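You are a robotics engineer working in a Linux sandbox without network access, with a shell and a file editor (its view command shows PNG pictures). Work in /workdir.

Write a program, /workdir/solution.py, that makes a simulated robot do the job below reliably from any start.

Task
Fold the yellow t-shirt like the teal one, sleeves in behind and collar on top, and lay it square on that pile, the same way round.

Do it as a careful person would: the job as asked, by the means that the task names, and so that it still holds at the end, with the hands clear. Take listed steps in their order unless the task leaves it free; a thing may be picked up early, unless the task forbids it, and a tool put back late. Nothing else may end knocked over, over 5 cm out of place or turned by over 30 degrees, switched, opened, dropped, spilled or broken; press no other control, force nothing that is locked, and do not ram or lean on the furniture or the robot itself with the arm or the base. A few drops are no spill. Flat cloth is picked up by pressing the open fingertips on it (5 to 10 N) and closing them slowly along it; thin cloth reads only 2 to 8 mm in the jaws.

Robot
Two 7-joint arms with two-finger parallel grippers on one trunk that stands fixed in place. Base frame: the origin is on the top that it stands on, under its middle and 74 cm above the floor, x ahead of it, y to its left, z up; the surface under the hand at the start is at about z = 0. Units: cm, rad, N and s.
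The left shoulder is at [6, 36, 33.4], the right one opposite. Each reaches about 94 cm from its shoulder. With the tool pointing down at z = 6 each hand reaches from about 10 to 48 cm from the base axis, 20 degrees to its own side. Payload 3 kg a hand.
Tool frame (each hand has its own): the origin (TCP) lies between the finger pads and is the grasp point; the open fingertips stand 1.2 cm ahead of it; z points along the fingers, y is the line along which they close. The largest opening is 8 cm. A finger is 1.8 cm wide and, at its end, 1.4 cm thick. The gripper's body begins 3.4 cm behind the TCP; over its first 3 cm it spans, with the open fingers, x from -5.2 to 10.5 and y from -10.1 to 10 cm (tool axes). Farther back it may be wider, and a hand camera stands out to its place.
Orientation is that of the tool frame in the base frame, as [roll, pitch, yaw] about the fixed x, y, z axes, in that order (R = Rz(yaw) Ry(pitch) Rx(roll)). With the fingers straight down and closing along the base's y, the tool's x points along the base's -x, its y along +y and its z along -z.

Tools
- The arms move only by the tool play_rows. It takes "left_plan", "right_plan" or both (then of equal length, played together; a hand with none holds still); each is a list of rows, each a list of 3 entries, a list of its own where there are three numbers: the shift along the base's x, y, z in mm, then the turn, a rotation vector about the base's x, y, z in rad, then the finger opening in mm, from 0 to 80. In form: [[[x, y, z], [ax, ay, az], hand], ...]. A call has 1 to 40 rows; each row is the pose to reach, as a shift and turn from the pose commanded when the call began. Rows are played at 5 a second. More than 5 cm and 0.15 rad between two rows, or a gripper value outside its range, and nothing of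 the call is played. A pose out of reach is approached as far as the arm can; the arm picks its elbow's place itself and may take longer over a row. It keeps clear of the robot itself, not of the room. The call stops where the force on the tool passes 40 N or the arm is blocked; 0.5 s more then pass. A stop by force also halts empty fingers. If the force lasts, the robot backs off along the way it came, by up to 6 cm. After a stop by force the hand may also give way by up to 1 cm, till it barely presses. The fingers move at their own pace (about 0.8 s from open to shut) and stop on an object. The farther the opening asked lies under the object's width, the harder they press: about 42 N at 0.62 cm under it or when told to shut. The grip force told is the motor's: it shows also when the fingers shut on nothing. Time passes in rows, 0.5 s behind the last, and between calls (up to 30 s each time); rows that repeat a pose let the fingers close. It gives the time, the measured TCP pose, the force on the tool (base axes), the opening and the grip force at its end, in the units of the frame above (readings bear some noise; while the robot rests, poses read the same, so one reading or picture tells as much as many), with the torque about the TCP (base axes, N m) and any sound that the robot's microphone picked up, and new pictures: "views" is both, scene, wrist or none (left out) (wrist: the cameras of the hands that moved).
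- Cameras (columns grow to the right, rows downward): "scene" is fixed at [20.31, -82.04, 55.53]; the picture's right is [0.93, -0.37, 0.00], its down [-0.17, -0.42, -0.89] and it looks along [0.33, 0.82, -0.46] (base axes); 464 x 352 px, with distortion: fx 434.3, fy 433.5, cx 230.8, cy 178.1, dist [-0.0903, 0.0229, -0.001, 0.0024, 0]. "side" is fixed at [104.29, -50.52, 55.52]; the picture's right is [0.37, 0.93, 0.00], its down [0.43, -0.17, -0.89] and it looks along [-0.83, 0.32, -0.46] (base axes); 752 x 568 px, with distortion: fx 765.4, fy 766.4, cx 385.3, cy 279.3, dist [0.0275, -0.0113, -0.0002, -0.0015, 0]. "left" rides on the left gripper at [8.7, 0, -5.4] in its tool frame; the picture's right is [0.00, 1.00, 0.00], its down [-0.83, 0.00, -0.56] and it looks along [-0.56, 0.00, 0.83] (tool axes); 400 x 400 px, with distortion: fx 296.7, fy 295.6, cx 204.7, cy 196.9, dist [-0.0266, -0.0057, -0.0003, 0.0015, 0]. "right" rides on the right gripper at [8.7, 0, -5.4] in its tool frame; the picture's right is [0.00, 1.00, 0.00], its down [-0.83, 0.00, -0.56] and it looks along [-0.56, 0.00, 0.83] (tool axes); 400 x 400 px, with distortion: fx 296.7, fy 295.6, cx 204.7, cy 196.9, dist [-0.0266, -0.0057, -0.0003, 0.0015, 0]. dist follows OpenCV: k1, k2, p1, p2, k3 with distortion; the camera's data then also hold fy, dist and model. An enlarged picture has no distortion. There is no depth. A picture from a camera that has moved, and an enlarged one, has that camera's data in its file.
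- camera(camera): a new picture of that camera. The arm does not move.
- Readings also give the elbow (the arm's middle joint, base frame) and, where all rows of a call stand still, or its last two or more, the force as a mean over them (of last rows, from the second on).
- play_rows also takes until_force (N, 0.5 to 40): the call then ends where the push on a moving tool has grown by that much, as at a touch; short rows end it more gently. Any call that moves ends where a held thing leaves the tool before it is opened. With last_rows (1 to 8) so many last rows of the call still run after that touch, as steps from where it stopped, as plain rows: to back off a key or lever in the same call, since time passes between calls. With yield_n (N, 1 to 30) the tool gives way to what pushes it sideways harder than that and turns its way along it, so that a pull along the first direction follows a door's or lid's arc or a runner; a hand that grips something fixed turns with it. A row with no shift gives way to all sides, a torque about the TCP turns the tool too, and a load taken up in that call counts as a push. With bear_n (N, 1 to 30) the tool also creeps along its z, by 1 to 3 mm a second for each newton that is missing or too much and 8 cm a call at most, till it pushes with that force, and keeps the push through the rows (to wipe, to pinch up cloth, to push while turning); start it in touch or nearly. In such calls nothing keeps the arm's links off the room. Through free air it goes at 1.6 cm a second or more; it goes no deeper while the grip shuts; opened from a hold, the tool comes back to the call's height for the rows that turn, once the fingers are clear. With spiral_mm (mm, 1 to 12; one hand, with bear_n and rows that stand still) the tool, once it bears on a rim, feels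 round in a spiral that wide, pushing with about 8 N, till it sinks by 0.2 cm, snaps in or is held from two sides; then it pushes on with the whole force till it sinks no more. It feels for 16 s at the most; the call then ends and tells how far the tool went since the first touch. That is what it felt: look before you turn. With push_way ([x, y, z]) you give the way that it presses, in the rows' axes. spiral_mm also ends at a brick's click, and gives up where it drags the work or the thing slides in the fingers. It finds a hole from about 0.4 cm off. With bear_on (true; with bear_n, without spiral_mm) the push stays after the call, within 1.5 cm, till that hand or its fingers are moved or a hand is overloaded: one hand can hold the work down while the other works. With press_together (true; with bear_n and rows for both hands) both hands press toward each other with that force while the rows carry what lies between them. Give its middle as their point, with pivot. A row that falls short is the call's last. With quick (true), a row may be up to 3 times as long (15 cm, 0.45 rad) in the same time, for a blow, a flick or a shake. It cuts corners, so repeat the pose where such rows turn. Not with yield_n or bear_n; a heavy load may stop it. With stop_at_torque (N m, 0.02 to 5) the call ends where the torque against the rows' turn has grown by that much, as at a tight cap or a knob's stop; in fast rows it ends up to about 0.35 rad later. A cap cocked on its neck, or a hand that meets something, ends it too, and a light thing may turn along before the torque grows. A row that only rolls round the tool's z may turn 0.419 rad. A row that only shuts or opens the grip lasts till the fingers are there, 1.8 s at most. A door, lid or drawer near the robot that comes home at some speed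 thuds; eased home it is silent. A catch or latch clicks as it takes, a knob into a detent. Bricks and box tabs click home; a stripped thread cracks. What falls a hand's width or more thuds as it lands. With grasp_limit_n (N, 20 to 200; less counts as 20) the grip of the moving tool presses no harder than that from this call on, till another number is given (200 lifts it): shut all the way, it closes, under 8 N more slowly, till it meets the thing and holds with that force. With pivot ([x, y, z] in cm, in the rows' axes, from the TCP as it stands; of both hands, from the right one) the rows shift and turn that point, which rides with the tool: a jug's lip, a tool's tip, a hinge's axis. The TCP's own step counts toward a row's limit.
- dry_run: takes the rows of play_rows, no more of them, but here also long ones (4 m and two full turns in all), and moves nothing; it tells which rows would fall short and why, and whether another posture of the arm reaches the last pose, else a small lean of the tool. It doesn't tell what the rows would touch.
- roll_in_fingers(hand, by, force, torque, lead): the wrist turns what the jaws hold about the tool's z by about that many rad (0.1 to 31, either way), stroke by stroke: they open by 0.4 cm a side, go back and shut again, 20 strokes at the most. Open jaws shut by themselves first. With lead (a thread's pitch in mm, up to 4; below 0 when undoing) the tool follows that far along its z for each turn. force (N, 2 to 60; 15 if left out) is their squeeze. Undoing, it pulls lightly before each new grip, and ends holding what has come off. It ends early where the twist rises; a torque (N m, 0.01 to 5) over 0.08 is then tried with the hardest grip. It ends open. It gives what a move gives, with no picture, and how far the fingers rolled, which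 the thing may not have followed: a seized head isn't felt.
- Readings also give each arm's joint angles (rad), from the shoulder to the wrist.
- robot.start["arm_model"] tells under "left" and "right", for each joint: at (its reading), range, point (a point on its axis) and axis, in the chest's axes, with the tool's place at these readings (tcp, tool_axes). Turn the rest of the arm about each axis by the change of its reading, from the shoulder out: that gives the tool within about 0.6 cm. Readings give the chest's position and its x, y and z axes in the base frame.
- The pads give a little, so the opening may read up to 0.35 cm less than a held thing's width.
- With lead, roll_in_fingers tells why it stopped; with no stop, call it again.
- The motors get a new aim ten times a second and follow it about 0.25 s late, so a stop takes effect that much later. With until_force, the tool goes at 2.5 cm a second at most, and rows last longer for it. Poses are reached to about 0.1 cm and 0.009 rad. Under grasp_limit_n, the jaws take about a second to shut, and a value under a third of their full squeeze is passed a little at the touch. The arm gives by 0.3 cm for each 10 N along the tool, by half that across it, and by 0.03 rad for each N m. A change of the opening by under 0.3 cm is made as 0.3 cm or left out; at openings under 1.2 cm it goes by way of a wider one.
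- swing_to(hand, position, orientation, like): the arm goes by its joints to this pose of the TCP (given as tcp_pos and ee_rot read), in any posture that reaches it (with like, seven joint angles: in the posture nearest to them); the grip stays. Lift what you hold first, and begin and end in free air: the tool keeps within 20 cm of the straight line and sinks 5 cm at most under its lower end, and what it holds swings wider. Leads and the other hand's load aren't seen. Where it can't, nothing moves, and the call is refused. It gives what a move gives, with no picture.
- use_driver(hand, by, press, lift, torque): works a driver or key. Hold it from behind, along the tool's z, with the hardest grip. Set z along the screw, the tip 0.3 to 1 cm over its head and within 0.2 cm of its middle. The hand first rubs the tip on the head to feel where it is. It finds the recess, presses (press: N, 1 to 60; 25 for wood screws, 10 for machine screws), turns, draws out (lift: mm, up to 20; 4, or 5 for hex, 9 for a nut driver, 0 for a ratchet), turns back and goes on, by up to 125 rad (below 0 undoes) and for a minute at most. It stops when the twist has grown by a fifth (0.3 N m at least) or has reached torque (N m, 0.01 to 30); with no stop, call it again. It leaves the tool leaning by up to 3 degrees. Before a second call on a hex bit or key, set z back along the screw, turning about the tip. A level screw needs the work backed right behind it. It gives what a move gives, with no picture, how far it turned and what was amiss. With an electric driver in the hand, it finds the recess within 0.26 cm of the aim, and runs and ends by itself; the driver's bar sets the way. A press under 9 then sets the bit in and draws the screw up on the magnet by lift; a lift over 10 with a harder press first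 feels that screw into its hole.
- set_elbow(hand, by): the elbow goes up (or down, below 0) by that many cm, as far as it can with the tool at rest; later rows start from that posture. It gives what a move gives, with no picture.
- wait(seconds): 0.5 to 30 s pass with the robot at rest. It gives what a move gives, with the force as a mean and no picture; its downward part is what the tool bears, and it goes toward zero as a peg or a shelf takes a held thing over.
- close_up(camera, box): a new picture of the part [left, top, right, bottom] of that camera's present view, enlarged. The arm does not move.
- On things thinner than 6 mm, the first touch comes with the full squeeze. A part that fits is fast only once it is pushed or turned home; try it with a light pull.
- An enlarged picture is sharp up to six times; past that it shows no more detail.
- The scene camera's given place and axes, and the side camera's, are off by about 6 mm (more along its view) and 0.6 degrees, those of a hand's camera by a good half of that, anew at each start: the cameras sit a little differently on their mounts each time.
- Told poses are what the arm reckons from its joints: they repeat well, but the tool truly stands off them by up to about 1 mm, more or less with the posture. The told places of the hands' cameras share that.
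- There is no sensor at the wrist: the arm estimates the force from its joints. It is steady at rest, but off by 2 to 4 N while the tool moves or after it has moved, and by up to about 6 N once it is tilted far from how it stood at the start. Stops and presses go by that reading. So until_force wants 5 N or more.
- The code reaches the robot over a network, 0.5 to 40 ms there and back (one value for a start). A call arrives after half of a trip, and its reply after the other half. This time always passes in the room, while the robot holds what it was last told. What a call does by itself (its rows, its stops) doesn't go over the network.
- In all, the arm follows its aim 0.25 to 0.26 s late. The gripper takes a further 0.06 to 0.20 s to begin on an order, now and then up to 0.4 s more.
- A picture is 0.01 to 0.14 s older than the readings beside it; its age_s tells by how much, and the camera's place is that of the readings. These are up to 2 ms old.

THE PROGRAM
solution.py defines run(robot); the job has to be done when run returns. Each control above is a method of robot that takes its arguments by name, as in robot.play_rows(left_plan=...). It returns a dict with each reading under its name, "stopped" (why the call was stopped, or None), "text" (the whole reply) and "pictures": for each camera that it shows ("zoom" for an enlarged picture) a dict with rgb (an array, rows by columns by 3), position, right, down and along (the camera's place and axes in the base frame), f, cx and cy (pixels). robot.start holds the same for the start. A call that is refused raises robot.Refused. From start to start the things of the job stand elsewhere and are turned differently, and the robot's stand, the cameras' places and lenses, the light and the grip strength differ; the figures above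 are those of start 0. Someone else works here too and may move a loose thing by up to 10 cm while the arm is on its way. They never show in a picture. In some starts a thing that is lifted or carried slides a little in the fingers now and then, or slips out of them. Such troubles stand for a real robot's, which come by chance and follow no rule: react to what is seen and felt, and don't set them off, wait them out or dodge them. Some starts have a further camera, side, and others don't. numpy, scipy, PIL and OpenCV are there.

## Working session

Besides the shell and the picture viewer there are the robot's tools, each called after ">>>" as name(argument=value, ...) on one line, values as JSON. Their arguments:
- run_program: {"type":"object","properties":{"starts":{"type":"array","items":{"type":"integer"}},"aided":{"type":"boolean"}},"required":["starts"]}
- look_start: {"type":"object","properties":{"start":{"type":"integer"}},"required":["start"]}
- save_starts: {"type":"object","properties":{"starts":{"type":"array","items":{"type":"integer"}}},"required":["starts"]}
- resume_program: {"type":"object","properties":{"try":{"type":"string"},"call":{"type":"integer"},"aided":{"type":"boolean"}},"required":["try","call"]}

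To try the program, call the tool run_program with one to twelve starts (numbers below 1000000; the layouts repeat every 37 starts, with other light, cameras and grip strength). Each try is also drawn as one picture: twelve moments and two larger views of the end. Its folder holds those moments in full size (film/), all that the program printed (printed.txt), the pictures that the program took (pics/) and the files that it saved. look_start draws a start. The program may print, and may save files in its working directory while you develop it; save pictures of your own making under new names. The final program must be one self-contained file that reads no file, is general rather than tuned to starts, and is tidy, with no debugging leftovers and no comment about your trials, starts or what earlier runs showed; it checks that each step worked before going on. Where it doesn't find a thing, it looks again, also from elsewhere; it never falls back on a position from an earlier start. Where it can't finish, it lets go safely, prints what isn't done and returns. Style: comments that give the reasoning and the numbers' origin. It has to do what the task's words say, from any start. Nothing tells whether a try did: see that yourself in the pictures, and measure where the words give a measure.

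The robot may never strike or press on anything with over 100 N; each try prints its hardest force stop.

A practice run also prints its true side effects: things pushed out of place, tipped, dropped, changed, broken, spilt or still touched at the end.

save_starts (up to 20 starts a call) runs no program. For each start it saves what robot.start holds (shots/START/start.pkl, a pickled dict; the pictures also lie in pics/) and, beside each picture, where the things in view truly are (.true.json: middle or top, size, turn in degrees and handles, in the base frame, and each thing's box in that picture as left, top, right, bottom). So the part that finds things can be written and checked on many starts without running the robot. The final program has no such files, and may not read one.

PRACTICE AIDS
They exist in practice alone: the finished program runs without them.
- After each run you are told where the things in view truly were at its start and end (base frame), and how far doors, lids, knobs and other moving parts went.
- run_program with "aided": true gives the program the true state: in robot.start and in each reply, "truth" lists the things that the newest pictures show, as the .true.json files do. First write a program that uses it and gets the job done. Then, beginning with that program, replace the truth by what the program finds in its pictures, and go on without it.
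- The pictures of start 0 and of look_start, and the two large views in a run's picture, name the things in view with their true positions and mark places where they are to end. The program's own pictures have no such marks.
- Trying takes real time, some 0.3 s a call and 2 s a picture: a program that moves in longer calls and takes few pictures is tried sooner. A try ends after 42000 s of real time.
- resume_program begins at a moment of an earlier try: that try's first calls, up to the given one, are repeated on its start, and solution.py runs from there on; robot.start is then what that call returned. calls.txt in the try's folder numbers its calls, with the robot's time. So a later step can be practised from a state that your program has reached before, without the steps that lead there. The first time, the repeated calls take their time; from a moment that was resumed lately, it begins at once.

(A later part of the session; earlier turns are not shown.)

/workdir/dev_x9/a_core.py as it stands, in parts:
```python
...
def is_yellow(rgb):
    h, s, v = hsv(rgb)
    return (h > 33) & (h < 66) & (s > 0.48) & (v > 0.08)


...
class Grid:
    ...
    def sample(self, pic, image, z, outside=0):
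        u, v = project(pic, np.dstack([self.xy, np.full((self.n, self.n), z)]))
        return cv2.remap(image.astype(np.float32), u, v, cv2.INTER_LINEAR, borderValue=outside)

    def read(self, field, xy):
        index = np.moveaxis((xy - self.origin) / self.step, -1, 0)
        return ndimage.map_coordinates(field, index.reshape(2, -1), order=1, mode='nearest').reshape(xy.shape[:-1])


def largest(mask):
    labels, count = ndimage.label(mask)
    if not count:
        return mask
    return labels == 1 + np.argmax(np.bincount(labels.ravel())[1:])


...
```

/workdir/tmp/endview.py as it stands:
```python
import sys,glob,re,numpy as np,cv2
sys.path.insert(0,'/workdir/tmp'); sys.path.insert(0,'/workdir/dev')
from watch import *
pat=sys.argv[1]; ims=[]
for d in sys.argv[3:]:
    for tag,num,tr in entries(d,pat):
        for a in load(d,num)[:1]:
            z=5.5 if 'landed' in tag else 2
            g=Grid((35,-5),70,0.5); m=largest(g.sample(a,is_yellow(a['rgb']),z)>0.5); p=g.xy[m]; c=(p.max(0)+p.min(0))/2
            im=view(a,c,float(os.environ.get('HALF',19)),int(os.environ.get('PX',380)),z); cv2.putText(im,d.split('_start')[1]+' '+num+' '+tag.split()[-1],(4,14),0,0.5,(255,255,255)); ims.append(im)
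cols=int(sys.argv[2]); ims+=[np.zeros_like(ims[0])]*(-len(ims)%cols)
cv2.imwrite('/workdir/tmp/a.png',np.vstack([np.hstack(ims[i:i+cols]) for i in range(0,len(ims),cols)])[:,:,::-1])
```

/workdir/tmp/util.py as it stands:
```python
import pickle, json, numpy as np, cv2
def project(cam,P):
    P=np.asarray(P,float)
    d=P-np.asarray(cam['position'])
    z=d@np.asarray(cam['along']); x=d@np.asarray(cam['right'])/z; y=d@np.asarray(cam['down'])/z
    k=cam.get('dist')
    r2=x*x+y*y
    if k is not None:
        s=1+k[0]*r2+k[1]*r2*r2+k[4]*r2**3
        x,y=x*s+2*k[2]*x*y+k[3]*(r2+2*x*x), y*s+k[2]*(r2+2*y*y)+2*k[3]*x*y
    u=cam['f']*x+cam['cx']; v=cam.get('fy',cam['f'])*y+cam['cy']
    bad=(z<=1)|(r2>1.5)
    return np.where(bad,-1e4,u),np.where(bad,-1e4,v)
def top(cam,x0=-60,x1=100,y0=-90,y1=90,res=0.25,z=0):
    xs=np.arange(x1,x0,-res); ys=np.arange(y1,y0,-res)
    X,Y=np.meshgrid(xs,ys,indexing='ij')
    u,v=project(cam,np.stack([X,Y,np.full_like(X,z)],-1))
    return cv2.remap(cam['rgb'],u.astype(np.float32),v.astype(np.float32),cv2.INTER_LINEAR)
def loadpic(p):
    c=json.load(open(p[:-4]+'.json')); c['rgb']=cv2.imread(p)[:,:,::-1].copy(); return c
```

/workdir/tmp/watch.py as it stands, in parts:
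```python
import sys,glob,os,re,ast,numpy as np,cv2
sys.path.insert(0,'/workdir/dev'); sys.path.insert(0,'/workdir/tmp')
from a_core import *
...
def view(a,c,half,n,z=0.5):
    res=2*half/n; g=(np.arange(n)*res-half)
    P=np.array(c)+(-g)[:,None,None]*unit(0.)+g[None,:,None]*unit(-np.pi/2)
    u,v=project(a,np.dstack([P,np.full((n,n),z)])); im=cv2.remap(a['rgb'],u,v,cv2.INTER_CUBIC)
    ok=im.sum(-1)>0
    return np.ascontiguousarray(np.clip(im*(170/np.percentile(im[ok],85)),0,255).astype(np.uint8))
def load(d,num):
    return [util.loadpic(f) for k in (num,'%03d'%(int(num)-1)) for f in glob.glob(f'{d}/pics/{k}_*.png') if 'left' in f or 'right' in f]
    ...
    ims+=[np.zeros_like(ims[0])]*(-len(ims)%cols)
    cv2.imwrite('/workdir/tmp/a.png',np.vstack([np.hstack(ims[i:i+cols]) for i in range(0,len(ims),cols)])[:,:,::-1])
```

```bash
cd /workdir
cat > tmp/widths.py <<'E'
import sys,re
for d in sys.argv[1:]:
    L=open(d+'/log.txt').read().split('\n'); print('==',d)
    for i,l in enumerate(L):
        if 'bear_n' in l and l.startswith('m'):
            w=re.findall(r'([lr]):\[([^\]]*)\] F\[[^\]]*\] w([\d.]+)',l)
            nxt=[x for x in L[i+1:i+4] if re.match('SIDE|END|WIDE|SETB|TRANS|SLIDE',x)]
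            m=[x for x in L[i+1:i+9] if x.startswith('m')][:1]
            w2=re.findall(r' w([\d.]+)',m[0]) if m else ''
            pic=[x for x in L[i+1:i+12] if x.startswith('HANG PICS')][:1]
            print(l.split()[1],' '.join(f'{h}[{p}] {x}' for h,p,x in w),'->',w2,(nxt or [''])[0][:70],pic)
E
python tmp/widths.py runs/019_start{3,4,12,0,9,11,21,30,15,5,8}
```

```text
== runs/019_start3
t=33.8 r[58.5, -33.0, 1.5, 2.7, -0.0, -0.0] 0.36 -> ['0.35']  []
t=54.3 l[30.1, -11.0, 1.4, -0.8, 0.0, -0.0] 0.39 -> ['0.39', '0.34'] WIDE [30.64, -25.3] 240 -1 sleeve hand right laycost 0.0 ['HANG PICS 029']
t=96.4 l[47.7, -2.2, 1.4, -2.8, 0.0, -0.0] 0.36 r[12.1, -13.1, 1.8, 0.3, -0.3, -0.2] 0.36 -> ['0.35', '0.34'] SIDE berth [42.0, -6.0] 140 1 drag 4 rough True last True ['HANG PICS 050']
t=133.9 l[35.0, 13.8, 1.6, -2.2, -0.0, -0.0] 0.15 r[22.4, -3.2, 1.5, 0.9, 0.0, -0.0] 0.4 -> ['0.0', '0.4'] END LAY shoulders [45.29, -15.53] 310 drag 11 flips True []
t=160.9 l[40.2, -3.3, 1.5, -1.2, 0.0, -0.0] 0.36 -> ['0.33', '0.39'] WIDE [29.3, -23.99] 230 -1 sleeve hand right laycost 0.0 ['HANG PICS 084']
t=193.3 r[47.8, -38.7, 1.8, 1.6, -0.0, -0.0] 0.58 -> ['0.3']  []
t=214.2 l[32.3, -9.1, 1.4, -0.9, 0.0, -0.0] 0.45 -> ['0.44', '0.3'] WIDE [31.56, -28.14] 230 1 sleeve hand left laycost 0.0 ['HANG PICS 111']
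== runs/019_start4
t=27.3 r[45.5, -23.0, 1.5, 2.7, 0.0, 0.0] 0.24 -> ['0.24']  []
t=49.0 l[36.8, 2.0, 1.4, -1.2, 0.0, -0.0] 0.36 -> ['0.32', '0.24'] WIDE [29.3, -25.99] 230 -1 sleeve hand right laycost 0.0 ['HANG PICS 028']
t=85.3 l[49.7, -8.0, 1.5, -3.0, -0.0, -0.0] 0.32 r[13.8, -12.3, 1.8, 0.1, -0.3, -0.2] 0.36 -> ['0.32', '0.32'] SIDE berth [42.0, -6.0] 140 1 drag 4 rough True last True ['HANG PICS 048']
t=121.2 l[24.3, -1.6, 1.5, -0.6, 0.0, 0.0] 0.24 r[55.4, -22.3, 1.5, 2.5, 0.0, 0.0] 0.28 -> ['0.24', '0.24'] SIDE berth [42.0, -6.0] 140 1 drag 4 rough False last False ['HANG PICS 066']
t=154.4 l[64.6, -11.5, 1.5, -2.5, 0.0, 0.0] 0.48 r[42.9, -28.7, 1.4, 0.7, 0.0, 0.0] 0.2 -> ['0.44', '0.2'] END LAY hem [40.27, -17.0] 150 drag 11 flips False ['HANG PICS 083']
t=187.0 l[28.8, -2.6, 1.5, -0.4, -0.0, -0.0] 0.24 r[64.2, -18.8, 1.4, 2.7, 0.0, 0.0] 0.28 -> ['0.24', '0.28'] SIDE berth [32.0, -14.0] 140 -1 drag 14 rough False last True ['HANG PICS 100']
t=220.8 l[13.8, -9.1, 1.5, -0.7, 0.0, -0.0] 0.36 r[44.6, -34.0, 1.5, 2.5, 0.0, 0.0] 0.28 -> ['0.32', '0.24'] SIDE berth [42.0, -6.0] 140 1 drag 4 rough False last False ['HANG PICS 116']
== runs/019_start12
t=27.5 r[55.8, -41.0, 1.5, 2.2, 0.0, 0.0] 0.28 -> ['0.28']  []
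t=49.4 l[41.4, -10.6, 1.8, -1.3, 0.0, 0.0] 0.36 -> ['0.34', '0.25'] WIDE [31.3, -29.99] 230 -1 sleeve hand right laycost 0.0 ['HANG PICS 028']
t=94.5 l[37.5, 0.9, 1.5, -0.7, 0.0, -0.0] 0.31 r[59.6, -18.0, 1.5, 2.9, 0.0, -0.0] 0.28 -> ['0.31', '0.25'] END LAY hem [31.53, -13.29] 320 drag 3 flips True ['HANG PICS 047']
t=130.7 l[50.2, -13.7, 1.4, -3.8, 0.0, -0.0] 0.36 r[21.0, 8.6, 1.4, -0.7, -0.0, 0.0] 0.25 -> ['0.34', '0.25'] SIDE berth [40.0, -10.0] 130 1 drag 4 rough False last True ['HANG PICS 066']
t=165.7 l[21.1, -2.6, 1.5, -0.8, 0.0, 0.0] 0.39 r[46.4, -28.3, 1.6, 2.3, 0.0, 0.0] 0.48 -> ['0.39', '0.45'] SIDE berth [40.0, -10.0] 130 1 drag 4 rough False last False ['HANG PICS 083']
t=195.6 l[22.9, -3.3, 1.5, -0.8, -0.0, -0.0] 0.42 r[48.2, -29.6, 1.5, 2.3, 0.0, 0.0] 0.31 -> ['0.39', '0.28'] SIDE berth [40.0, -10.0] 130 1 drag 4 rough False last True ['HANG PICS 099']
t=223.9 l[60.7, -17.5, 1.5, -2.7, 0.0, -0.0] 0.28 r[36.2, -30.2, 1.5, 0.5, -0.1, -0.1] 0.25 -> ['0.28', '0.25'] END LAY hem [31.73, -11.0] 330 drag 7 flips True ['HANG PICS 115']
== runs/019_start0
t=26.5 r[51.4, -33.0, 1.4, 2.1, 0.0, -0.0] 0.3 -> ['0.3']  []
t=47.1 l[35.6, -4.0, 1.5, -1.1, 0.0, -0.0] 0.36 -> ['0.33', '0.3'] WIDE [29.3, -25.99] 230 -1 sleeve hand right laycost 0.0 ['HANG PICS 027']
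t=91.3 l[48.4, -6.5, 1.4, -1.5, 0.0, 0.0] 0.27 r[51.0, -28.8, 1.5, 1.7, 0.0, 0.0] 0.36 -> ['0.27', '0.36'] END LAY shoulders [45.29, -15.53] 310 drag 11 flips False ['HANG PICS 046']
t=121.9 l[41.2, 7.3, 1.5, -0.9, 0.0, 0.0] 0.24 r[64.3, -21.5, 1.5, 2.2, 0.0, 0.0] 0.39 -> ['0.21', '0.36'] SIDE berth [30.0, -8.0] 220 1 drag 4 rough False last True ['HANG PICS 063']
t=156.8 l[38.0, 13.3, 1.4, -1.1, 0.0, -0.0] 0.36 r[51.6, -12.4, 1.4, 2.1, -0.0, -0.0] 0.39 -> ['0.33', '0.39'] END LAY hem [31.88, -8.68] 340 drag 11 flips True ['HANG PICS 080']
t=203.5 r[6.6, -14.6, 1.7, 0.5, -0.5, -0.2] 0.24 -> ['0.24']  []
t=221.8 l[38.6, 0.9, 1.6, -1.0, 0.0, -0.0] 0.42 -> ['0.42', '0.24'] WIDE [32.01, -34.7] 220 1 sleeve hand left laycost 0.0 ['HANG PICS 115']
== runs/019_start9
t=27.9 r[54.0, -29.8, 1.4, 2.6, 0.0, 0.0] 0.3 -> ['0.3']  []
t=49.1 l[38.7, -4.7, 1.7, -1.2, -0.0, 0.0] 0.4 -> ['0.4', '0.3'] WIDE [29.3, -23.99] 230 -1 sleeve hand right laycost 0.0 ['HANG PICS 028']
t=92.5 l[36.2, 7.9, 1.5, -0.7, 0.0, -0.0] 0.43 r[58.8, -11.2, 1.4, 2.4, 0.0, 0.0] 0.23 -> ['0.4', '0.23'] END LAY hem [31.88, -8.68] 340 drag 11 flips True ['HANG PICS 047']
t=127.6 l[15.1, 8.7, 1.7, -0.4, -0.3, 0.1] 0.4 r[50.0, -4.0, 1.5, 2.8, -0.0, 0.0] 0.36 -> ['0.36', '0.36'] SIDE berth [28.0, -10.0] 230 1 drag 9 rough False last True ['HANG PICS 066']
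t=157.8 l[51.6, -1.7, 1.5, -2.0, -0.0, -0.0] 0.23 r[38.7, -32.1, 1.5, 1.2, -0.0, 0.0] 0.17 -> ['0.23', '0.17']  []
t=183.1 l[34.6, 13.5, 1.6, -0.7, -0.0, -0.0] 0.33 r[47.3, 2.6, 1.5, 2.4, -0.0, -0.0] 0.33 -> ['0.33', '0.33']  []
t=216.6 l[21.7, -1.7, 2.0, -0.8, 0.0, -0.0] 0.63 r[34.0, -13.7, 2.0, 2.4, -0.0, -0.0] 0.66 -> ['0.59', '0.63'] TRANSFER 9 ['HANG PICS 121']
t=243.3 r[32.7, -52.2, 6.0, -0.8, -0.2, 0.2] 0.43 -> ['0.43'] SLIDE 1 -1.0 []
== runs/019_start11
t=32.2 r[50.1, -30.5, 1.5, 2.2, 0.0, 0.0] 0.34 -> ['0.34']  []
t=53.5 l[36.3, -0.8, 1.5, -1.2, 0.0, -0.0] 0.42 -> ['0.38', '0.34'] WIDE [30.64, -25.3] 240 -1 sleeve hand right laycost 0.0 ['HANG PICS 028']
t=96.0 l[33.5, 7.0, 1.4, -0.5, 0.0, -0.0] 0.45 r[58.8, -8.2, 1.5, 2.6, 0.0, -0.0] 0.26 -> ['0.42', '0.24'] END LAY hem [31.88, -8.68] 340 drag 11 flips True ['HANG PICS 047']
t=131.2 l[14.7, 8.5, 1.6, -0.3, -0.3, 0.1] 0.38 r[50.1, -3.4, 1.5, 2.3, 0.0, -0.0] 0.38 -> ['0.35', '0.37'] SIDE berth [28.0, -6.0] 220 1 drag 9 rough False last True ['HANG PICS 065']
t=158.3 l[51.6, -2.8, 1.5, -2.2, 0.0, 0.0] 0.26 r[33.2, -29.4, 1.6, 1.0, -0.2, -0.2] 0.22 -> ['0.26', '0.21']  []
t=182.9 l[37.9, 15.6, 1.5, -1.4, 0.0, -0.0] 0.59 r[48.1, 2.6, 1.6, 2.2, -0.0, 0.0] 0.4 -> ['0.58', '0.38']  []
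t=209.4 l[21.3, 1.8, 2.1, -0.9, 0.0, -0.0] 0.64 r[31.5, -11.2, 2.1, 2.2, 0.0, 0.0] 0.56 -> ['0.61', '0.54'] TRANSFER 13 ['HANG PICS 113']
t=236.3 r[27.9, -41.7, 6.4, -0.8, -0.5, 0.1] 0.19 -> ['0.19'] SLIDE 1 -1.0 []
t=249.1 r[20.8, -50.3, 6.1, -0.9, -0.4, 0.4] 0.27 -> ['0.27'] SLIDE 1 -1.0 []
== runs/019_start21
t=35.7 r[20.5, 24.2, 1.6, 4.7, 0.0, 0.2] 0.48 -> ['0.3']  []
t=54.7 l[32.1, -8.0, 1.7, -1.2, -0.0, -0.0] 0.42 -> ['0.42', '0.27'] WIDE [29.86, -32.44] 220 -1 sleeve hand right laycost 0.0 ['HANG PICS 030']
t=87.2 l[16.3, -20.0, 1.7, 0.2, -0.0, -0.0] 0.33 -> ['0.3']  []
t=104.1 r[30.7, -0.4, 1.6, 1.8, 0.0, 0.0] 0.42 -> ['0.3', '0.39'] WIDE [29.86, -28.44] 220 -1 sleeve hand right laycost 0.0 ['HANG PICS 063']
t=153.6 l[50.7, -9.6, 1.6, -3.5, 0.0, -0.0] 0.24 r[24.4, 0.5, 1.5, -0.4, 0.0, -0.0] 0.36 -> ['0.24', '0.33'] END LAY hem [37.32, -12.12] 110 drag 11 flips True ['HANG PICS 080']
t=191.3 l[24.2, -0.3, 1.5, -1.3, 0.0, -0.0] 0.36 r[36.1, -36.3, 1.6, 1.9, -0.1, 0.2] 0.27 -> ['0.36', '0.27'] SIDE berth [46.0, -8.0] 70 1 drag 9 rough False last True ['HANG PICS 097']
t=226.4 l[41.9, 11.7, 1.5, -0.3, -0.0, -0.0] 0.39 r[62.4, 5.2, 1.6, 2.8, 0.0, -0.0] 0.3 -> ['0.33', '0.3'] END LAY shoulders [30.12, -7.32] 160 drag 11 flips True ['HANG PICS 114']
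== runs/019_start30
t=31.6 r[48.8, -31.0, 1.5, 2.9, 0.0, -0.0] 0.25 -> ['0.25']  []
t=47.6 l[25.8, -16.5, 1.4, -0.7, 0.0, -0.0] 0.27 -> ['0.27', '0.25'] WIDE [31.3, -29.99] 230 -1 sleeve hand right laycost 0.0 ['HANG PICS 027']
t=90.2 l[50.9, -10.9, 1.5, -1.4, 0.0, -0.0] 0.18 r[54.3, -32.6, 1.4, 1.7, 0.0, 0.0] 0.36 -> ['0.18', '0.34'] END LAY shoulders [41.29, -21.53] 310 drag 7 flips False ['HANG PICS 046']
t=124.1 l[38.3, 1.8, 1.5, -2.4, 0.0, 0.0] 0.31 r[18.0, -16.7, 1.7, 0.7, -0.3, -0.3] 0.29 -> ['0.29', '0.29'] END LAY hem [31.73, -11.0] 330 drag 7 flips False ['HANG PICS 064']
t=158.0 l[39.3, -29.2, 1.5, -3.7, 0.0, 0.0] 0.41 r[8.8, -9.3, 1.8, -0.1, -0.3, -0.1] 0.05 -> ['7.99', '7.96'] SETBACK a pinch caught nothing []
t=189.8 l[18.8, 6.8, 1.6, -0.5, -0.1, 0.1] 0.31 r[49.8, -10.6, 1.5, 2.6, 0.0, 0.0] 0.38 -> ['0.29', '0.38'] SIDE berth [36.0, -20.0] 300 1 drag 14 rough False last True ['HANG PICS 100']
t=218.2 l[36.9, 1.4, 1.5, -0.8, 0.0, 0.0] 0.34 r[57.4, -20.4, 1.5, 2.3, 0.0, -0.0] 0.31 -> ['0.29', '0.29']  []
t=249.5 l[16.3, -8.7, 1.8, -4.8, 0.0, 0.2] 0.22 r[29.4, -1.1, 1.6, 3.6, -0.2, -0.1] 0.27 -> ['0.22', '0.25']  []
t=282.8 l[26.4, -28.4, 1.7, -0.0, 0.0, -0.0] 0.5 r[40.8, -20.6, 1.8, 3.6, -0.2, -0.1] 0.68 -> ['0.47', '0.61'] TRANSFER 13 ['HANG PICS 153']
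t=309.6 r[27.2, -48.1, 6.4, -0.8, -0.3, 0.4] 0.31 -> ['0.31'] SLIDE 1 -1.0 []
t=323.4 r[18.2, -56.8, 6.1, -0.7, -0.4, 0.3] 0.29 -> ['0.27'] SLIDE 1 -1.0 []
== runs/019_start15
t=26.6 r[53.0, -43.7, 1.4, 2.2, 0.0, 0.0] 0.22 -> ['0.22']  []
t=47.7 l[31.0, -4.8, 1.4, -1.1, 0.0, -0.0] 0.43 -> ['0.43', '0.22'] WIDE [31.3, -29.99] 230 -1 sleeve hand right laycost 0.0 ['HANG PICS 028']
t=90.6 l[52.8, -11.4, 1.5, -1.5, -0.0, -0.0] 0.26 r[54.7, -30.1, 1.4, 1.7, -0.0, -0.0] 0.43 -> ['0.22', '0.37'] END LAY shoulders [41.29, -19.53] 310 drag 7 flips False ['HANG PICS 047']
t=120.6 l[36.8, 3.9, 1.5, -0.9, 0.0, -0.0] 0.29 r[60.5, -24.8, 1.4, 2.3, 0.0, 0.0] 0.35 -> ['0.27', '0.35'] SIDE berth [34.0, -18.0] 300 1 drag 14 rough False last True ['HANG PICS 064']
t=149.8 l[42.4, 2.9, 1.5, -2.8, 0.0, -0.0] 0.4 r[15.0, -5.0, 1.6, 0.3, -0.1, -0.0] 0.42 -> ['0.35', '0.38'] END LAY hem [40.47, -20.71] 140 drag 11 flips True ['HANG PICS 081']
t=178.3 r[48.8, -46.7, 1.4, 1.1, -0.0, -0.0] 0.21 -> ['0.19']  []
t=199.6 l[29.5, -5.0, 1.6, -1.0, 0.0, -0.0] 0.38 -> ['0.35', '0.19'] WIDE [27.56, -28.14] 230 1 sleeve hand left laycost 0.0 ['HANG PICS 108']
t=230.9 l[31.1, -6.2, 1.6, -2.9, -0.2, -0.1] 0.24 r[12.6, -10.1, 1.8, 0.2, -0.3, -0.1] 0.0 -> ['8.0', '7.97'] SETBACK a pinch caught nothing []
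== runs/019_start5
t=28.0 l[40.0, 54.3, 1.5, -2.4, -0.0, 0.0] 0.24 -> ['0.24']  []
t=48.6 r[30.4, 18.1, 1.6, 1.2, 0.0, 0.0] 0.45 -> ['0.24', '0.45'] WIDE [24.86, 16.57] 160 1 sleeve hand left laycost 0.56 ['HANG PICS 027']
t=92.4 l[49.4, 20.0, 1.4, -2.0, -0.0, -0.0] 0.36 r[38.1, -7.1, 1.4, 1.2, -0.0, 0.0] 0.39 -> ['0.33', '0.36'] END LAY hem [29.73, 11.0] 30 drag 7 flips True ['HANG PICS 045']
t=129.3 l[14.3, -9.3, 1.5, 0.5, -0.0, -0.0] 0.0 r[47.7, 7.8, 1.5, 3.1, 0.0, 0.0] 0.33 -> ['8.01', '8.01'] SETBACK a pinch caught nothing []
t=157.7 l[15.0, -9.6, 1.5, 0.5, 0.0, -0.0] 0.33 r[47.6, 7.3, 1.4, 3.1, 0.0, 0.0] 0.27 -> ['0.33', '0.27'] SIDE berth [36.0, 4.0] 220 -1 drag 4 rough False last False ['HANG PICS 078']
t=194.8 l[46.5, 22.8, 1.5, -2.5, -0.0, 0.0] 0.27 r[16.1, 0.7, 1.5, 0.1, 0.0, 0.0] 0.3 -> ['0.27', '0.27'] SIDE berth [36.0, 4.0] 220 -1 drag 4 rough False last True ['HANG PICS 095']
t=224.0 l[35.9, 26.4, 1.6, -1.7, 0.0, 0.1] 0.24 -> ['0.24']  []
t=242.4 r[32.7, 15.3, 1.5, 1.3, 0.0, 0.0] 0.3 -> ['0.24', '0.3'] WIDE [21.62, 16.16] 160 -1 sleeve hand right laycost 0.0 ['HANG PICS 122']
== runs/019_start8
t=26.7 l[32.4, 46.1, 1.7, -1.9, -0.1, -0.2] 0.27 -> ['0.27']  []
t=43.3 r[15.4, 11.3, 1.5, 0.9, 0.0, 0.0] 0.31 -> ['0.27', '0.31'] WIDE [24.37, 28.64] 150 1 sleeve hand left laycost 0.0 ['HANG PICS 027']
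t=87.7 l[55.1, 26.6, 1.5, -2.8, 0.0, -0.0] 0.2 -> ['0.0'] SETBACK stopped in row 10 (left hand): the held thing left the tool; t []
t=107.4 l[47.0, 40.7, 1.4, -2.3, -0.0, -0.0] 0.24 -> ['0.24']  []
t=125.3 r[31.2, 0.0, 1.6, 1.5, -0.0, 0.0] 0.31 -> ['0.24', '0.31'] WIDE [24.37, 28.64] 150 1 sleeve hand left laycost 0.0 ['HANG PICS 072']
t=159.7 l[40.4, 34.9, 1.5, -2.0, -0.0, 0.0] 0.37 r[40.9, 16.5, 5.8, 1.6, -0.0, -0.0] 0.31 -> ['0.37', '0.27'] END LAY shoulders [25.0, 5.73] 120 drag 11 flips True ['HANG PICS 089']
t=202.5 l[6.0, 14.3, 1.7, -1.7, 0.1, 0.3] 0.27 r[15.1, -12.7, 1.8, 2.4, 0.2, -0.3] 0.2 -> ['0.27', '0.2'] END LAY hem [26.68, 2.12] 290 drag 11 flips False ['HANG PICS 126']
t=242.2 l[9.5, 16.9, 1.8, -1.1, -0.2, 0.5] 0.44 r[24.8, -17.2, 1.8, 2.0, 0.0, -0.4] 0.07 -> ['3.23', '2.75'] SETBACK a pinch caught nothing []
```

```bash
cd /workdir; cat > tmp/tri.py <<'E'
"""tri.py run start:before,hang,after ... -> rows of before / hang(scene) / after"""
import sys,glob,numpy as np,cv2
sys.path.insert(0,'/workdir/tmp'); sys.path.insert(0,'/workdir/dev')
from watch import *
n=int(os.environ.get('PX',330)); ims=[]
for spec in sys.argv[2:]:
    s,nums=spec.split(':'); d=f'runs/{sys.argv[1]}_start{s}'
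    for num in nums.split(','):
        f=glob.glob(f'{d}/pics/{num}_scene.png')
        if f:
            im=cv2.imread(f[0])[:,:,::-1]; m=largest(is_yellow(np.ascontiguousarray(im))); ys,xs=np.nonzero(m); cx=int(np.clip((xs.min()+xs.max())/2,130,im.shape[1]-130)); cy=int(np.clip((ys.min()+ys.max())/2,130,im.shape[0]-130))
            im=np.ascontiguousarray(cv2.resize(im[cy-130:cy+130,cx-130:cx+130],(n,n),interpolation=cv2.INTER_CUBIC))
        else:
            a=load(d,num)[0]; g=Grid((35,-5),60,0.5); m=largest(g.sample(a,is_yellow(a['rgb']),0.5)>0.5); p=g.xy[m]; c=(p.max(0)+p.min(0))/2
            im=view(a,c,30,n,0.5)
        cv2.putText(im,s+' '+num,(4,14),0,0.5,(255,255,255)); ims.append(im)
cols=int(os.environ.get('COLS',6)); ims+=[np.zeros_like(ims[0])]*(-len(ims)%cols)
cv2.imwrite('/workdir/tmp/a.png',np.vstack([np.hstack(ims[i:i+cols]) for i in range(0,len(ims),cols)])[:,:,::-1])
E
python tmp/tri.py 019 0:053,063,070 15:054,064,071 12:054,066,073 12:090,099,106 5:085,095,102 21:087,097,104 9:056,066,074 4:090,100,107
```

```text
(no output)
```

View /workdir/tmp/a.png

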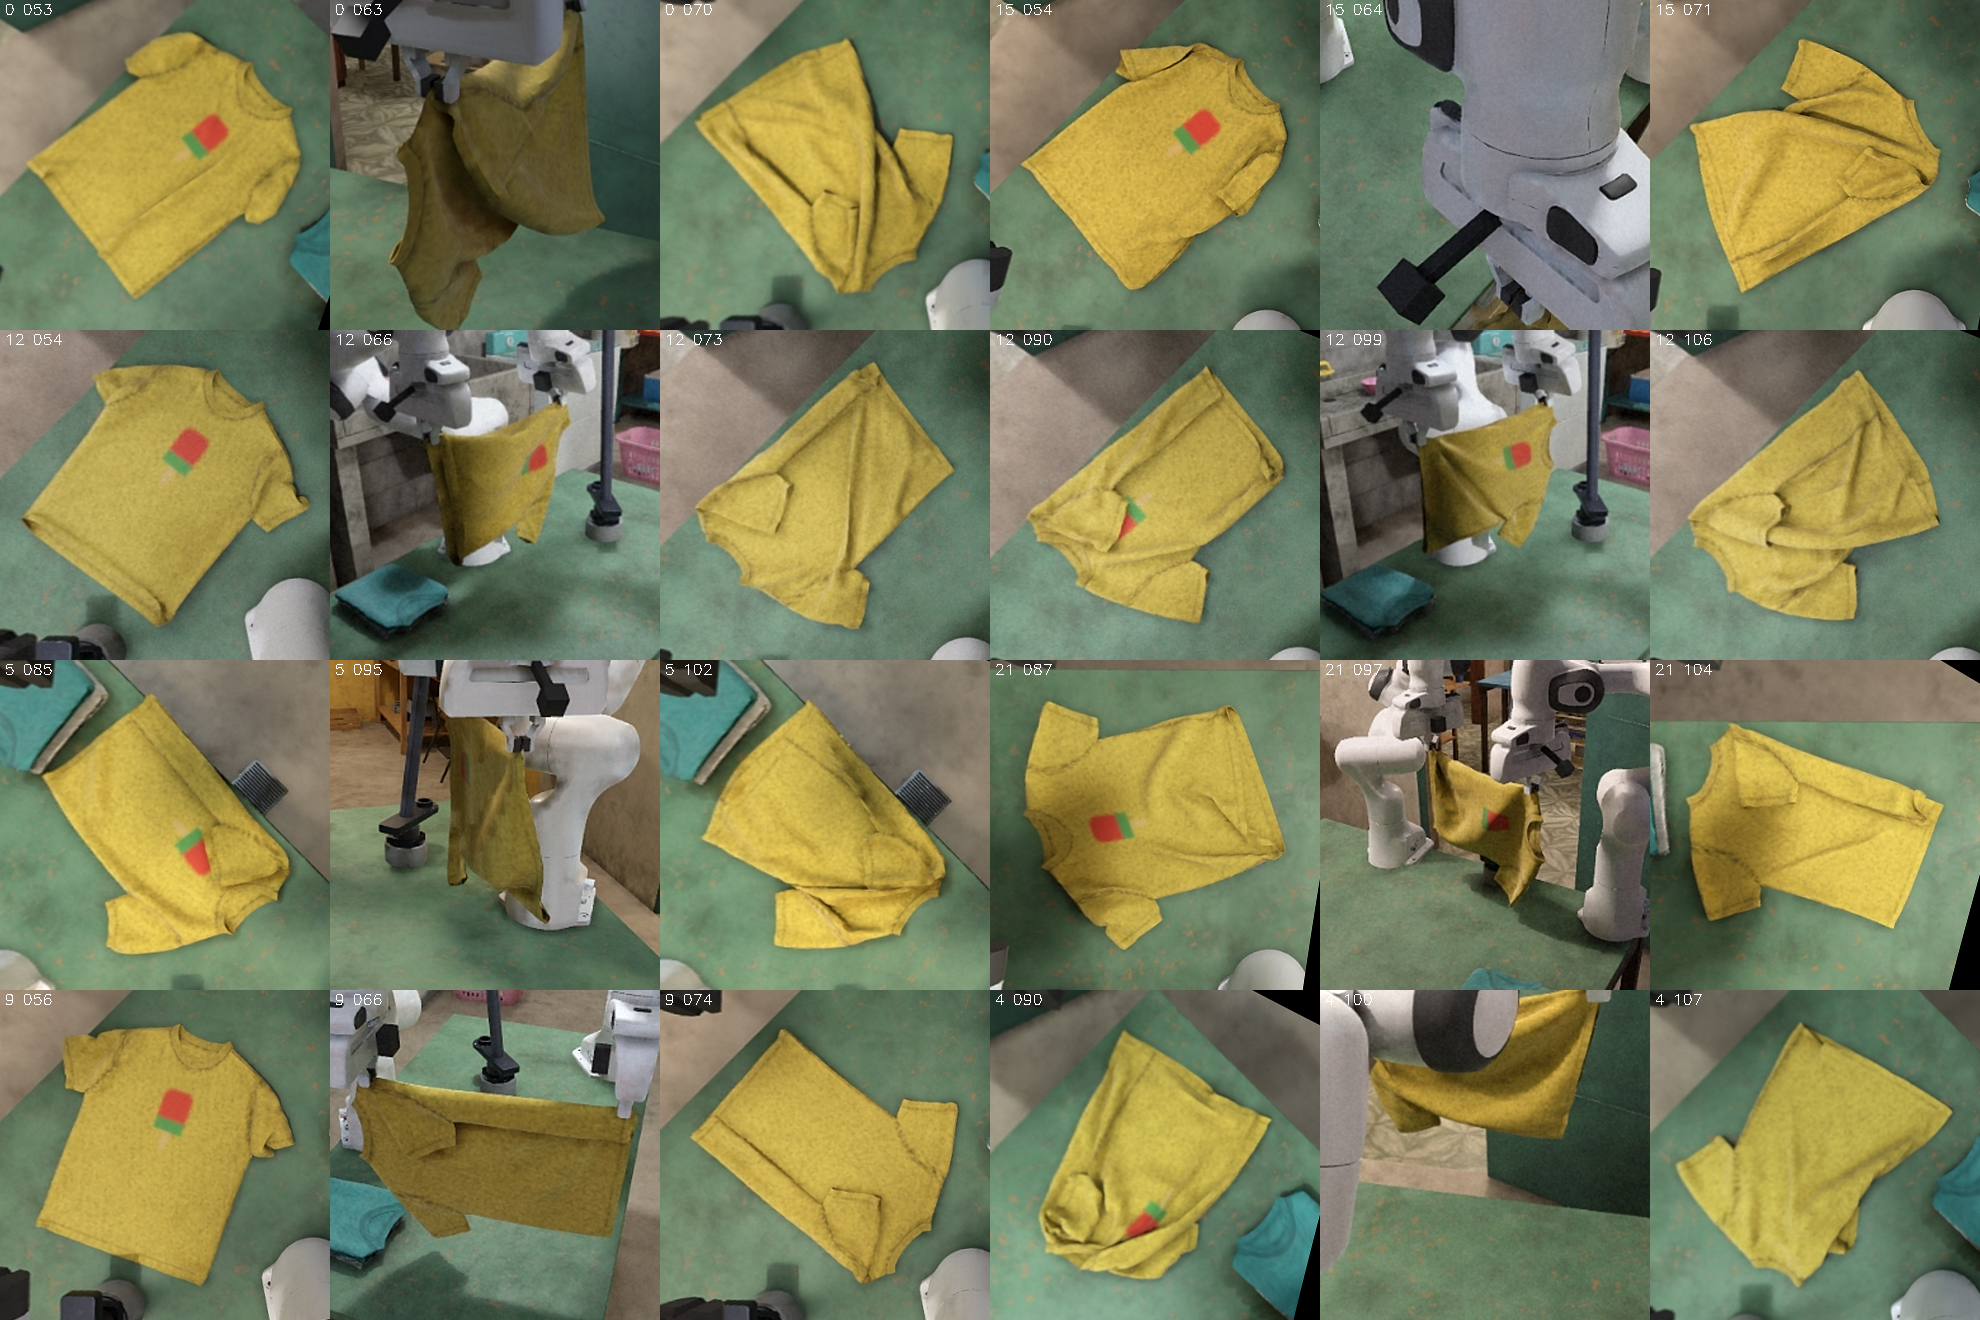

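```bash
cd /workdir; grep -h -E 'SIDE berth|half-laid|  side |stretch|^variant' runs/016_start*/log.txt | cut -c1-260 | head -90; grep -n "def lay_on_side" -A32 dev_x7/g_job.py
```

```text
variant 9.45 0.6 (40, 1.3, 3, 2.8)
stretch lacking -0.01
  side -1 clean False folded False chord 37.89 seen [9.45, -3.19] [10.77, -41.06]
SIDE berth [36.0, -14.0] 300 1 drag 14 rough 1 flap on top True
stretch lacking -0.05
half-laid flaw 0.45 worst 1.75 near [6.8, 7.2, 7.6, 7.8, 7.9, 7.9, 8.0, 8.2, 8.3, 8.5, 8.4, 8.3] bottom [-42.6, -43.1, -43.8, -43.5, -43.6, -43.6, -43.6] far [16.2, 16.2, 16.4, 16.7, 16.6, 16.6, 16.6]
  side -1 clean True folded False chord 38.85 seen [9.45, -3.56] [6.73, -42.32]
SIDE berth [34.0, -20.0] 320 1 drag 14 rough 0 flap on top True
half-laid flaw 0.67 worst 1.5 near [7.6, 7.5, 7.6, 7.7, 7.8, 8.1, 8.0, 8.1, 8.1, 8.2, 8.3, 8.2] bottom [-43.7, -43.4, -43.3, -42.8, -42.4, -41.5, -40.7] far [17.3, 20.9, 22.3, 20.9, 19.4, 17.7, 16.0]
  side -1 clean False folded False chord 34.61 seen [9.45, -3.38] [17.38, -37.06]
SIDE berth [36.0, -14.0] 300 1 drag 14 rough 1 flap on top True
stretch lacking 0.02
  side -1 clean True folded False chord 36.71 seen [9.45, -4.02] [9.34, -40.73]
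SIDE berth [34.0, -20.0] 320 1 drag 14 rough 0 flap on top True
  side -1 clean False folded False chord 34.85 seen [9.45, -3.86] [19.75, -37.15]
SIDE berth [36.0, -14.0] 300 1 drag 14 rough 1 flap on top True
stretch lacking 0.02
half-laid flaw 0.82 worst 5.36 near [5.0, 5.3, 5.6, 5.9, 6.4, 6.8, 7.3, 7.5, 7.2, 7.4, 7.6, 7.5] bottom [-32.3, -43.9, -43.7, -42.7, -42.3, -41.7, -41.2] far [17.4, 17.0, 16.5, 16.2, 15.7, 15.2, 17.7]
  side -1 clean True folded False chord 35.79 seen [9.45, -5.1] [9.44, -40.89]
SIDE berth [34.0, -20.0] 320 1 drag 14 rough 0 flap on top True
stretch lacking 3.3
variant 9.45 1.2 (40, 1.3, 7, 2.8)
stretch lacking -0.03
  side 1 clean False folded False chord 37.07 seen [9.45, -4.51] [11.7, -41.51]
SIDE berth [26.0, 6.0] 130 -1 drag 9 rough 1 flap on top True
stretch lacking 0.12
  side 1 clean True folded False chord 37.82 seen [9.45, -3.6] [5.03, -41.16]
SIDE berth [26.0, 6.0] 130 -1 drag 9 rough 0 flap on top True
stretch lacking -0.13
stretch lacking 0.07
stretch lacking 0.09
  side -1 clean False folded False chord 39.0 seen [9.45, -2.93] [14.26, -41.64]
SIDE berth [26.0, 22.0] 250 1 drag 14 rough 1 flap on top True
stretch lacking -0.06
stretch lacking 0.16
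variant 9.45 1.2 (40, 1.3, 3, 2.8)
stretch lacking 0.05
stretch lacking 0.01
  side -1 clean False folded False chord 37.16 seen [9.45, -3.36] [11.94, -40.44]
SIDE berth [32.0, -16.0] 320 1 drag 14 rough 1 flap on top True
stretch lacking 0.05
half-laid flaw 0.82 worst 4.86 near [6.6, 6.6, 6.4, 7.3, 7.9, 8.5, 9.1, 9.6, 9.7, 10.2, 10.4, 10.5] bottom [-40.8, -42.3, -43.2, -35.9, -35.3, -34.3, -33.3] far [0.4, 4.3, 13.1, 14.9, 15.4, 15.5, 15.9]
stretch lacking 0.03
  side -1 clean False folded False chord 36.19 seen [9.45, -3.28] [12.91, -39.31]
SIDE berth [32.0, -16.0] 320 1 drag 14 rough 1 flap on top True
stretch lacking 0.07
half-laid flaw 0.86 worst 4.21 near [6.2, 6.3, 6.4, 7.0, 7.6, 8.1, 8.7, 9.0, 9.5, 9.6, 10.1, 10.1] bottom [-40.7, -42.9, -43.6, -36.5, -36.2, -35.9, -34.6] far [-0.2, 10.1, 13.4, 14.4, 15.2, 15.6, 16.1]
variant 9.45 0.6 (46, 1.5, 5, 3.2)
stretch lacking -0.03
  side -1 clean False folded False chord 36.32 seen [9.45, -3.51] [12.3, -39.72]
SIDE berth [34.0, -20.0] 310 1 drag 14 rough 1 flap on top True
stretch lacking 0.04
half-laid flaw 0.43 worst 3.47 near [5.1, 5.6, 6.1, 5.9, 6.5, 6.8, 6.9, 7.1, 7.2, 7.5, 7.8, 8.1] bottom [-36.1, -43.2, -43.1, -43.1, -43.2, -43.2, -43.3] far [16.1, 16.1, 16.2, 16.2, 16.3, 16.2, 16.2]
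  side -1 clean True folded False chord 38.41 seen [9.45, -3.66] [6.97, -41.99]
SIDE berth [34.0, -20.0] 310 1 drag 14 rough 0 flap on top True
half-laid flaw 0.16 worst 1.77 near [6.8, 7.2, 7.4, 7.6, 7.6, 7.8, 7.8, 7.9, 7.9, 7.9, 8.1, 8.2] bottom [-43.2, -43.0, -43.0, -43.1, -43.1, -43.1, -43.0] far [16.4, 16.5, 16.5, 16.7, 16.5, 16.4, 16.2]
  side -1 clean True folded False chord 38.4 seen [9.45, -3.34] [9.74, -41.74]
SIDE berth [34.0, -20.0] 310 1 drag 14 rough 0 flap on top True
half-laid flaw 0.3 worst 1.31 near [7.6, 7.5, 7.5, 7.5, 7.6, 7.5, 7.6, 7.6, 7.5, 7.6, 7.7, 7.6] bottom [-43.5, -43.5, -43.2, -43.0, -43.0, -42.9, -43.0] far [16.4, 16.1, 16.1, 16.1, 16.1, 16.2, 16.0]
variant 15.0 0.6 (40, 1.3, 3, 2.8)
stretch lacking 0.04
  side -1 clean False folded False chord 38.56 seen [9.45, -3.03] [11.54, -41.53]
SIDE berth [34.0, -20.0] 300 1 drag 14 rough 1 flap on top True
stretch lacking 0.17
half-laid flaw 0.22 worst 1.3 near [8.6, 8.8, 8.9, 9.3, 9.3, 9.6, 9.7, 9.4, 8.7, 8.2, 7.7, 7.5] bottom [-43.4, -43.3, -43.1, -43.1, -43.0, -43.0, -42.9] far [16.3, 16.3, 16.4, 16.3, 16.5, 16.4, 16.2]
  side -1 clean True folded False chord 38.31 seen [9.45, -3.62] [14.79, -41.55]
SIDE berth [34.0, -20.0] 300 1 drag 14 rough 0 flap on top True
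  side -1 clean True folded False chord 37.68 seen [9.45, -3.29] [18.7, -39.82]
SIDE berth [34.0, -20.0] 300 1 drag 14 rough 0 flap on top True
half-laid flaw 0.52 worst 1.2 near [9.1, 9.2, 9.4, 9.4, 9.2, 9.3, 9.5, 9.7, 9.1, 8.6, 8.0, 7.7] bottom [-43.3, -43.2, -43.1, -42.8, -42.6, -42.3, -42.2] far [16.4, 16.5, 16.4, 16.2, 16.0, 15.8, 15.4]
variant 15.0 1.2 (40, 1.3, 7, 2.8)
stretch lacking 0.03
variant 9.45 0.6 (40, 1.3, 7, 2.8)
stretch lacking -0.06
  side -1 clean False folded False chord 37.62 seen [9.45, -3.47] [11.33, -41.05]
SIDE berth [32.0, -14.0] 290 1 drag 14 rough 1 flap on top True
stretch lacking 0.0
half-laid flaw 0.34 worst 0.91 near [8.4, 8.3, 8.4, 8.4, 8.6, 8.5, 8.6, 8.4, 8.2, 8.1, 8.1, 8.1] bottom [-43.8, -43.9, -43.7, -43.6, -43.6, -43.6, -43.5] far [16.7, 16.7, 16.7, 16.8, 16.7, 16.6, 16.5]
variant 9.45 0.6 (34, 1.0, 3, 2.4)
stretch lacking -0.01
  side -1 clean False folded False chord 37.49 seen [9.45, -3.74] [12.15, -41.13]
SIDE berth [34.0, -22.0] 310 1 drag 14 rough 1 flap on top True
stretch lacking 0.05
half-laid flaw 0.32 worst 2.17 near [6.2, 6.4, 6.5, 6.7, 6.9, 7.0, 7.1, 7.1, 7.1, 7.3, 7.6, 7.7] bottom [-43.2, -43.1, -43.6, -43.2, -43.1, -43.1, -43.0] far [16.0, 16.1, 16.3, 16.2, 16.2, 16.3, 16.2]
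  side -1 clean True folded False chord 37.98 seen [9.45, -3.9] [7.68, -41.84]
SIDE berth [34.0, -22.0] 310 1 drag 14 rough 0 flap on top True
half-laid flaw 0.19 worst 1.78 near [6.8, 6.9, 6.8, 6.9, 6.8, 6.8, 6.9, 6.8, 7.1, 7.2, 7.5, 7.8] bottom [-43.4, -43.3, -43.3, -43.4, -43.3, -43.3, -43.4] far [16.5, 16.4, 16.5, 16.5, 16.6, 16.3, 16.3]
  side -1 clean True folded False chord 38.62 seen [9.45, -3.41] [8.61, -42.01]
SIDE berth [34.0, -22.0] 310 1 drag 14 rough 0 flap on top True
half-laid flaw 0.2 worst 1.56 near [7.2, 7.1, 7.1, 7.2, 7.4, 7.4, 7.3, 7.3, 7.2, 7.3, 7.3, 7.2] bottom [-43.5, -43.6, -43.4, -43.2, -43.2, -43.1, -43.2] far [16.5, 16.4, 16.5, 16.5, 16.4, 16.4, 16.2]
105:    def lay_on_side(self, shape, tops, corners):
106-        options = []
107-        for flaw, top in tops:
108-            found = self.side_grips(shape, top, corners)
109-            if not found:
110-                continue
111-            grips, points, rough = found
112-            face_up = self.face_up(shape, top)
113-            for hand in HANDS:
114-                if direction(grips[0] - grips[1])[1] * SIDE[hand] < -0.75:
115-                    continue
116-                for site in self.sites('side', hand):
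117-                    flips = site.frame.sign != top.sign
118-                    further = 1 if face_up != flips else 2 if not flips or rough == 2 else 0.7 * rough
119-                    cost = site.cost + 0.8 * further + 1.2 * rough + 2 * flaw
120-                    options.append((cost - site.cost + site.total, hand, grips, points, cost, (site, rough, flips and rough < 2)))
121-        plans = [self.carry_plan(hand, grips, map(note[0].frame, side_tracks(note[0].lay.drag, points)), cost, note, twist_cost=0.4)
122-                 for _, hand, grips, points, cost, note in sorted(options, key=lambda o: o[0])[:36]]
123-        if not plans:
124-            raise NoWay('no shoulder and hem to take')
125-        stops, (site, rough, flap_on_top) = self.take(shape, plans)
126-        self.berth, self.centre, self.stage = site.frame, site.frame([-3, -20]), 'side' if flap_on_top else 'open'
127-        self.side_lays += 1
128-        LOG('SIDE berth', site.frame([0, -21.5]), round(np.degrees(site.frame.angle)), site.frame.sign, 'drag', site.lay.drag, 'rough', rough, 'flap on top', flap_on_top)
129-        self.let_go = self.carry_and_lay(stops, feel=0.8 if rough else 0)
130-
131-    def face_up(self, shape, top):
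132-        contrast = neckline_contrast(shape, top)
133-        LOG('  face', contrast, len(shape.red))
134-        return contrast > 0.025 or len(shape.red) > 25
135-
136-    def open_out(self, shape):
137-        tops = find_tops(shape)
```

```bash
cd /workdir; HALF=28 python tmp/watch.py 'LOOK (side)' 6 320 runs/016_start* runs/019_start3 runs/019_start4; sed -E 's/ q\[[^]]*\]//g' runs/019_start1/log.txt | awk '/shoulders \[/{f=1} f' | head -24 | cut -c1-260
```

```text
  shoulders [array([12.5]), array([-12.5])] up False
sites side left [3.0, 3.3, 3.4]
sites side right [4.4, 4.7, 4.7]
sites shoulders left [1.7, 2.0, 2.0]
sites shoulders right [3.5, 4.0, 5.0]
m37 t=132.9 real=4989 rows=swing l:[45.5, 34.2, 18.5, -3.0, 0.0, -0.0] F[-0.8, 1.9, -0.2] w7.99 e0  
m38 t=135.1 real=4995 rows=swing r:[25.6, 12.1, 18.5, 0.7, 0.0, -0.0] F[-0.6, -1.0, -0.4] w7.99 e0  
plan cost 1.89 extra 1.34 tries 0 swings 1
m39 t=136.6 real=5003 rows=2 l:[43.5, 30.8, 10.5, -3.0, -0.0, 0.0] F[-0.1, 2.4, 0.4] w2.97 e0 r:[23.6, 15.6, 10.5, 0.7, -0.0, -0.0] F[-3.0, -1.7, -0.5] w3.04 e1  
   still 0.0 0.0
   still 0.0 0.0
m40 t=137.7 real=5018 rows=5 l:[43.6, 30.8, 5.3, -3.0, 0.0, -0.0] F[0.0, 2.3, 1.3] w2.97 ERR3.7 e0 r:[23.6, 15.5, 5.1, 0.7, 0.0, -0.0] F[-1.8, -2.5, -0.1] w3.04 ERR3.5 e1  stopped in row 3 (left hand): the force on the tool passed its limit at 40 N (the readin
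SETBACK stopped in row 3 (left hand): the force on the tool passed its limit at 40 N (the readings are from after the stop); the commanded pose is now the measured one
m41 t=139.5 real=5034 rows=4 l:[43.6, 30.8, 17.3, -3.0, -0.0, -0.0] F[-0.2, -0.2, -1.8] w7.99 e0 r:[23.6, 15.6, 17.2, 0.7, 0.0, -0.0] F[-0.6, -1.7, -1.1] w7.99 e1  
m42 t=141.9 real=5040 rows=swing l:[29.9, 41.2, 47.9, -1.6, 0.0, 0.4] F[-0.4, -0.4, 0.1] w7.99 e6  
m43 t=144.2 real=5046 rows=swing r:[30.0, 2.4, 50.9, 1.6, 0.0, 0.0] F[-1.6, -2.7, -1.5] w7.99 e0  
LOOK open PICS 076
LOOK open TRUTH [[40.2, 37.7, 0.9], [26.1, 59.8, 0.2], [49.3, 43.3, 0.7], [17.2, 12.8, 1.0]] neck [37.0, 20.5, 1.1] open 0.62 top 3.5 corners [[49.2, 44.5, 0.7], [23.3, 59.7, 1.2], [16.1, 12.9, 1.4], [33.2, 16.8, 0.2]]
area 919 print 0.0
tops [(0.31, -1), (0.32, -1)] corners [(0.56, [49.5, 44.0]), (0.81, [15.1, 12.4]), (1.92, [22.8, 61.2])]
NoWay lay_on_side no place to take the cloth to
NoWay lay_by_hem no place to take the cloth to
  shoulders [array([12.5]), array([-12.5])] up False
m44 t=148.4 real=5059 rows=swing l:[45.3, 34.3, 18.5, -3.0, -0.0, 0.0] F[0.9, 1.1, 0.5] w7.99 e0  
```

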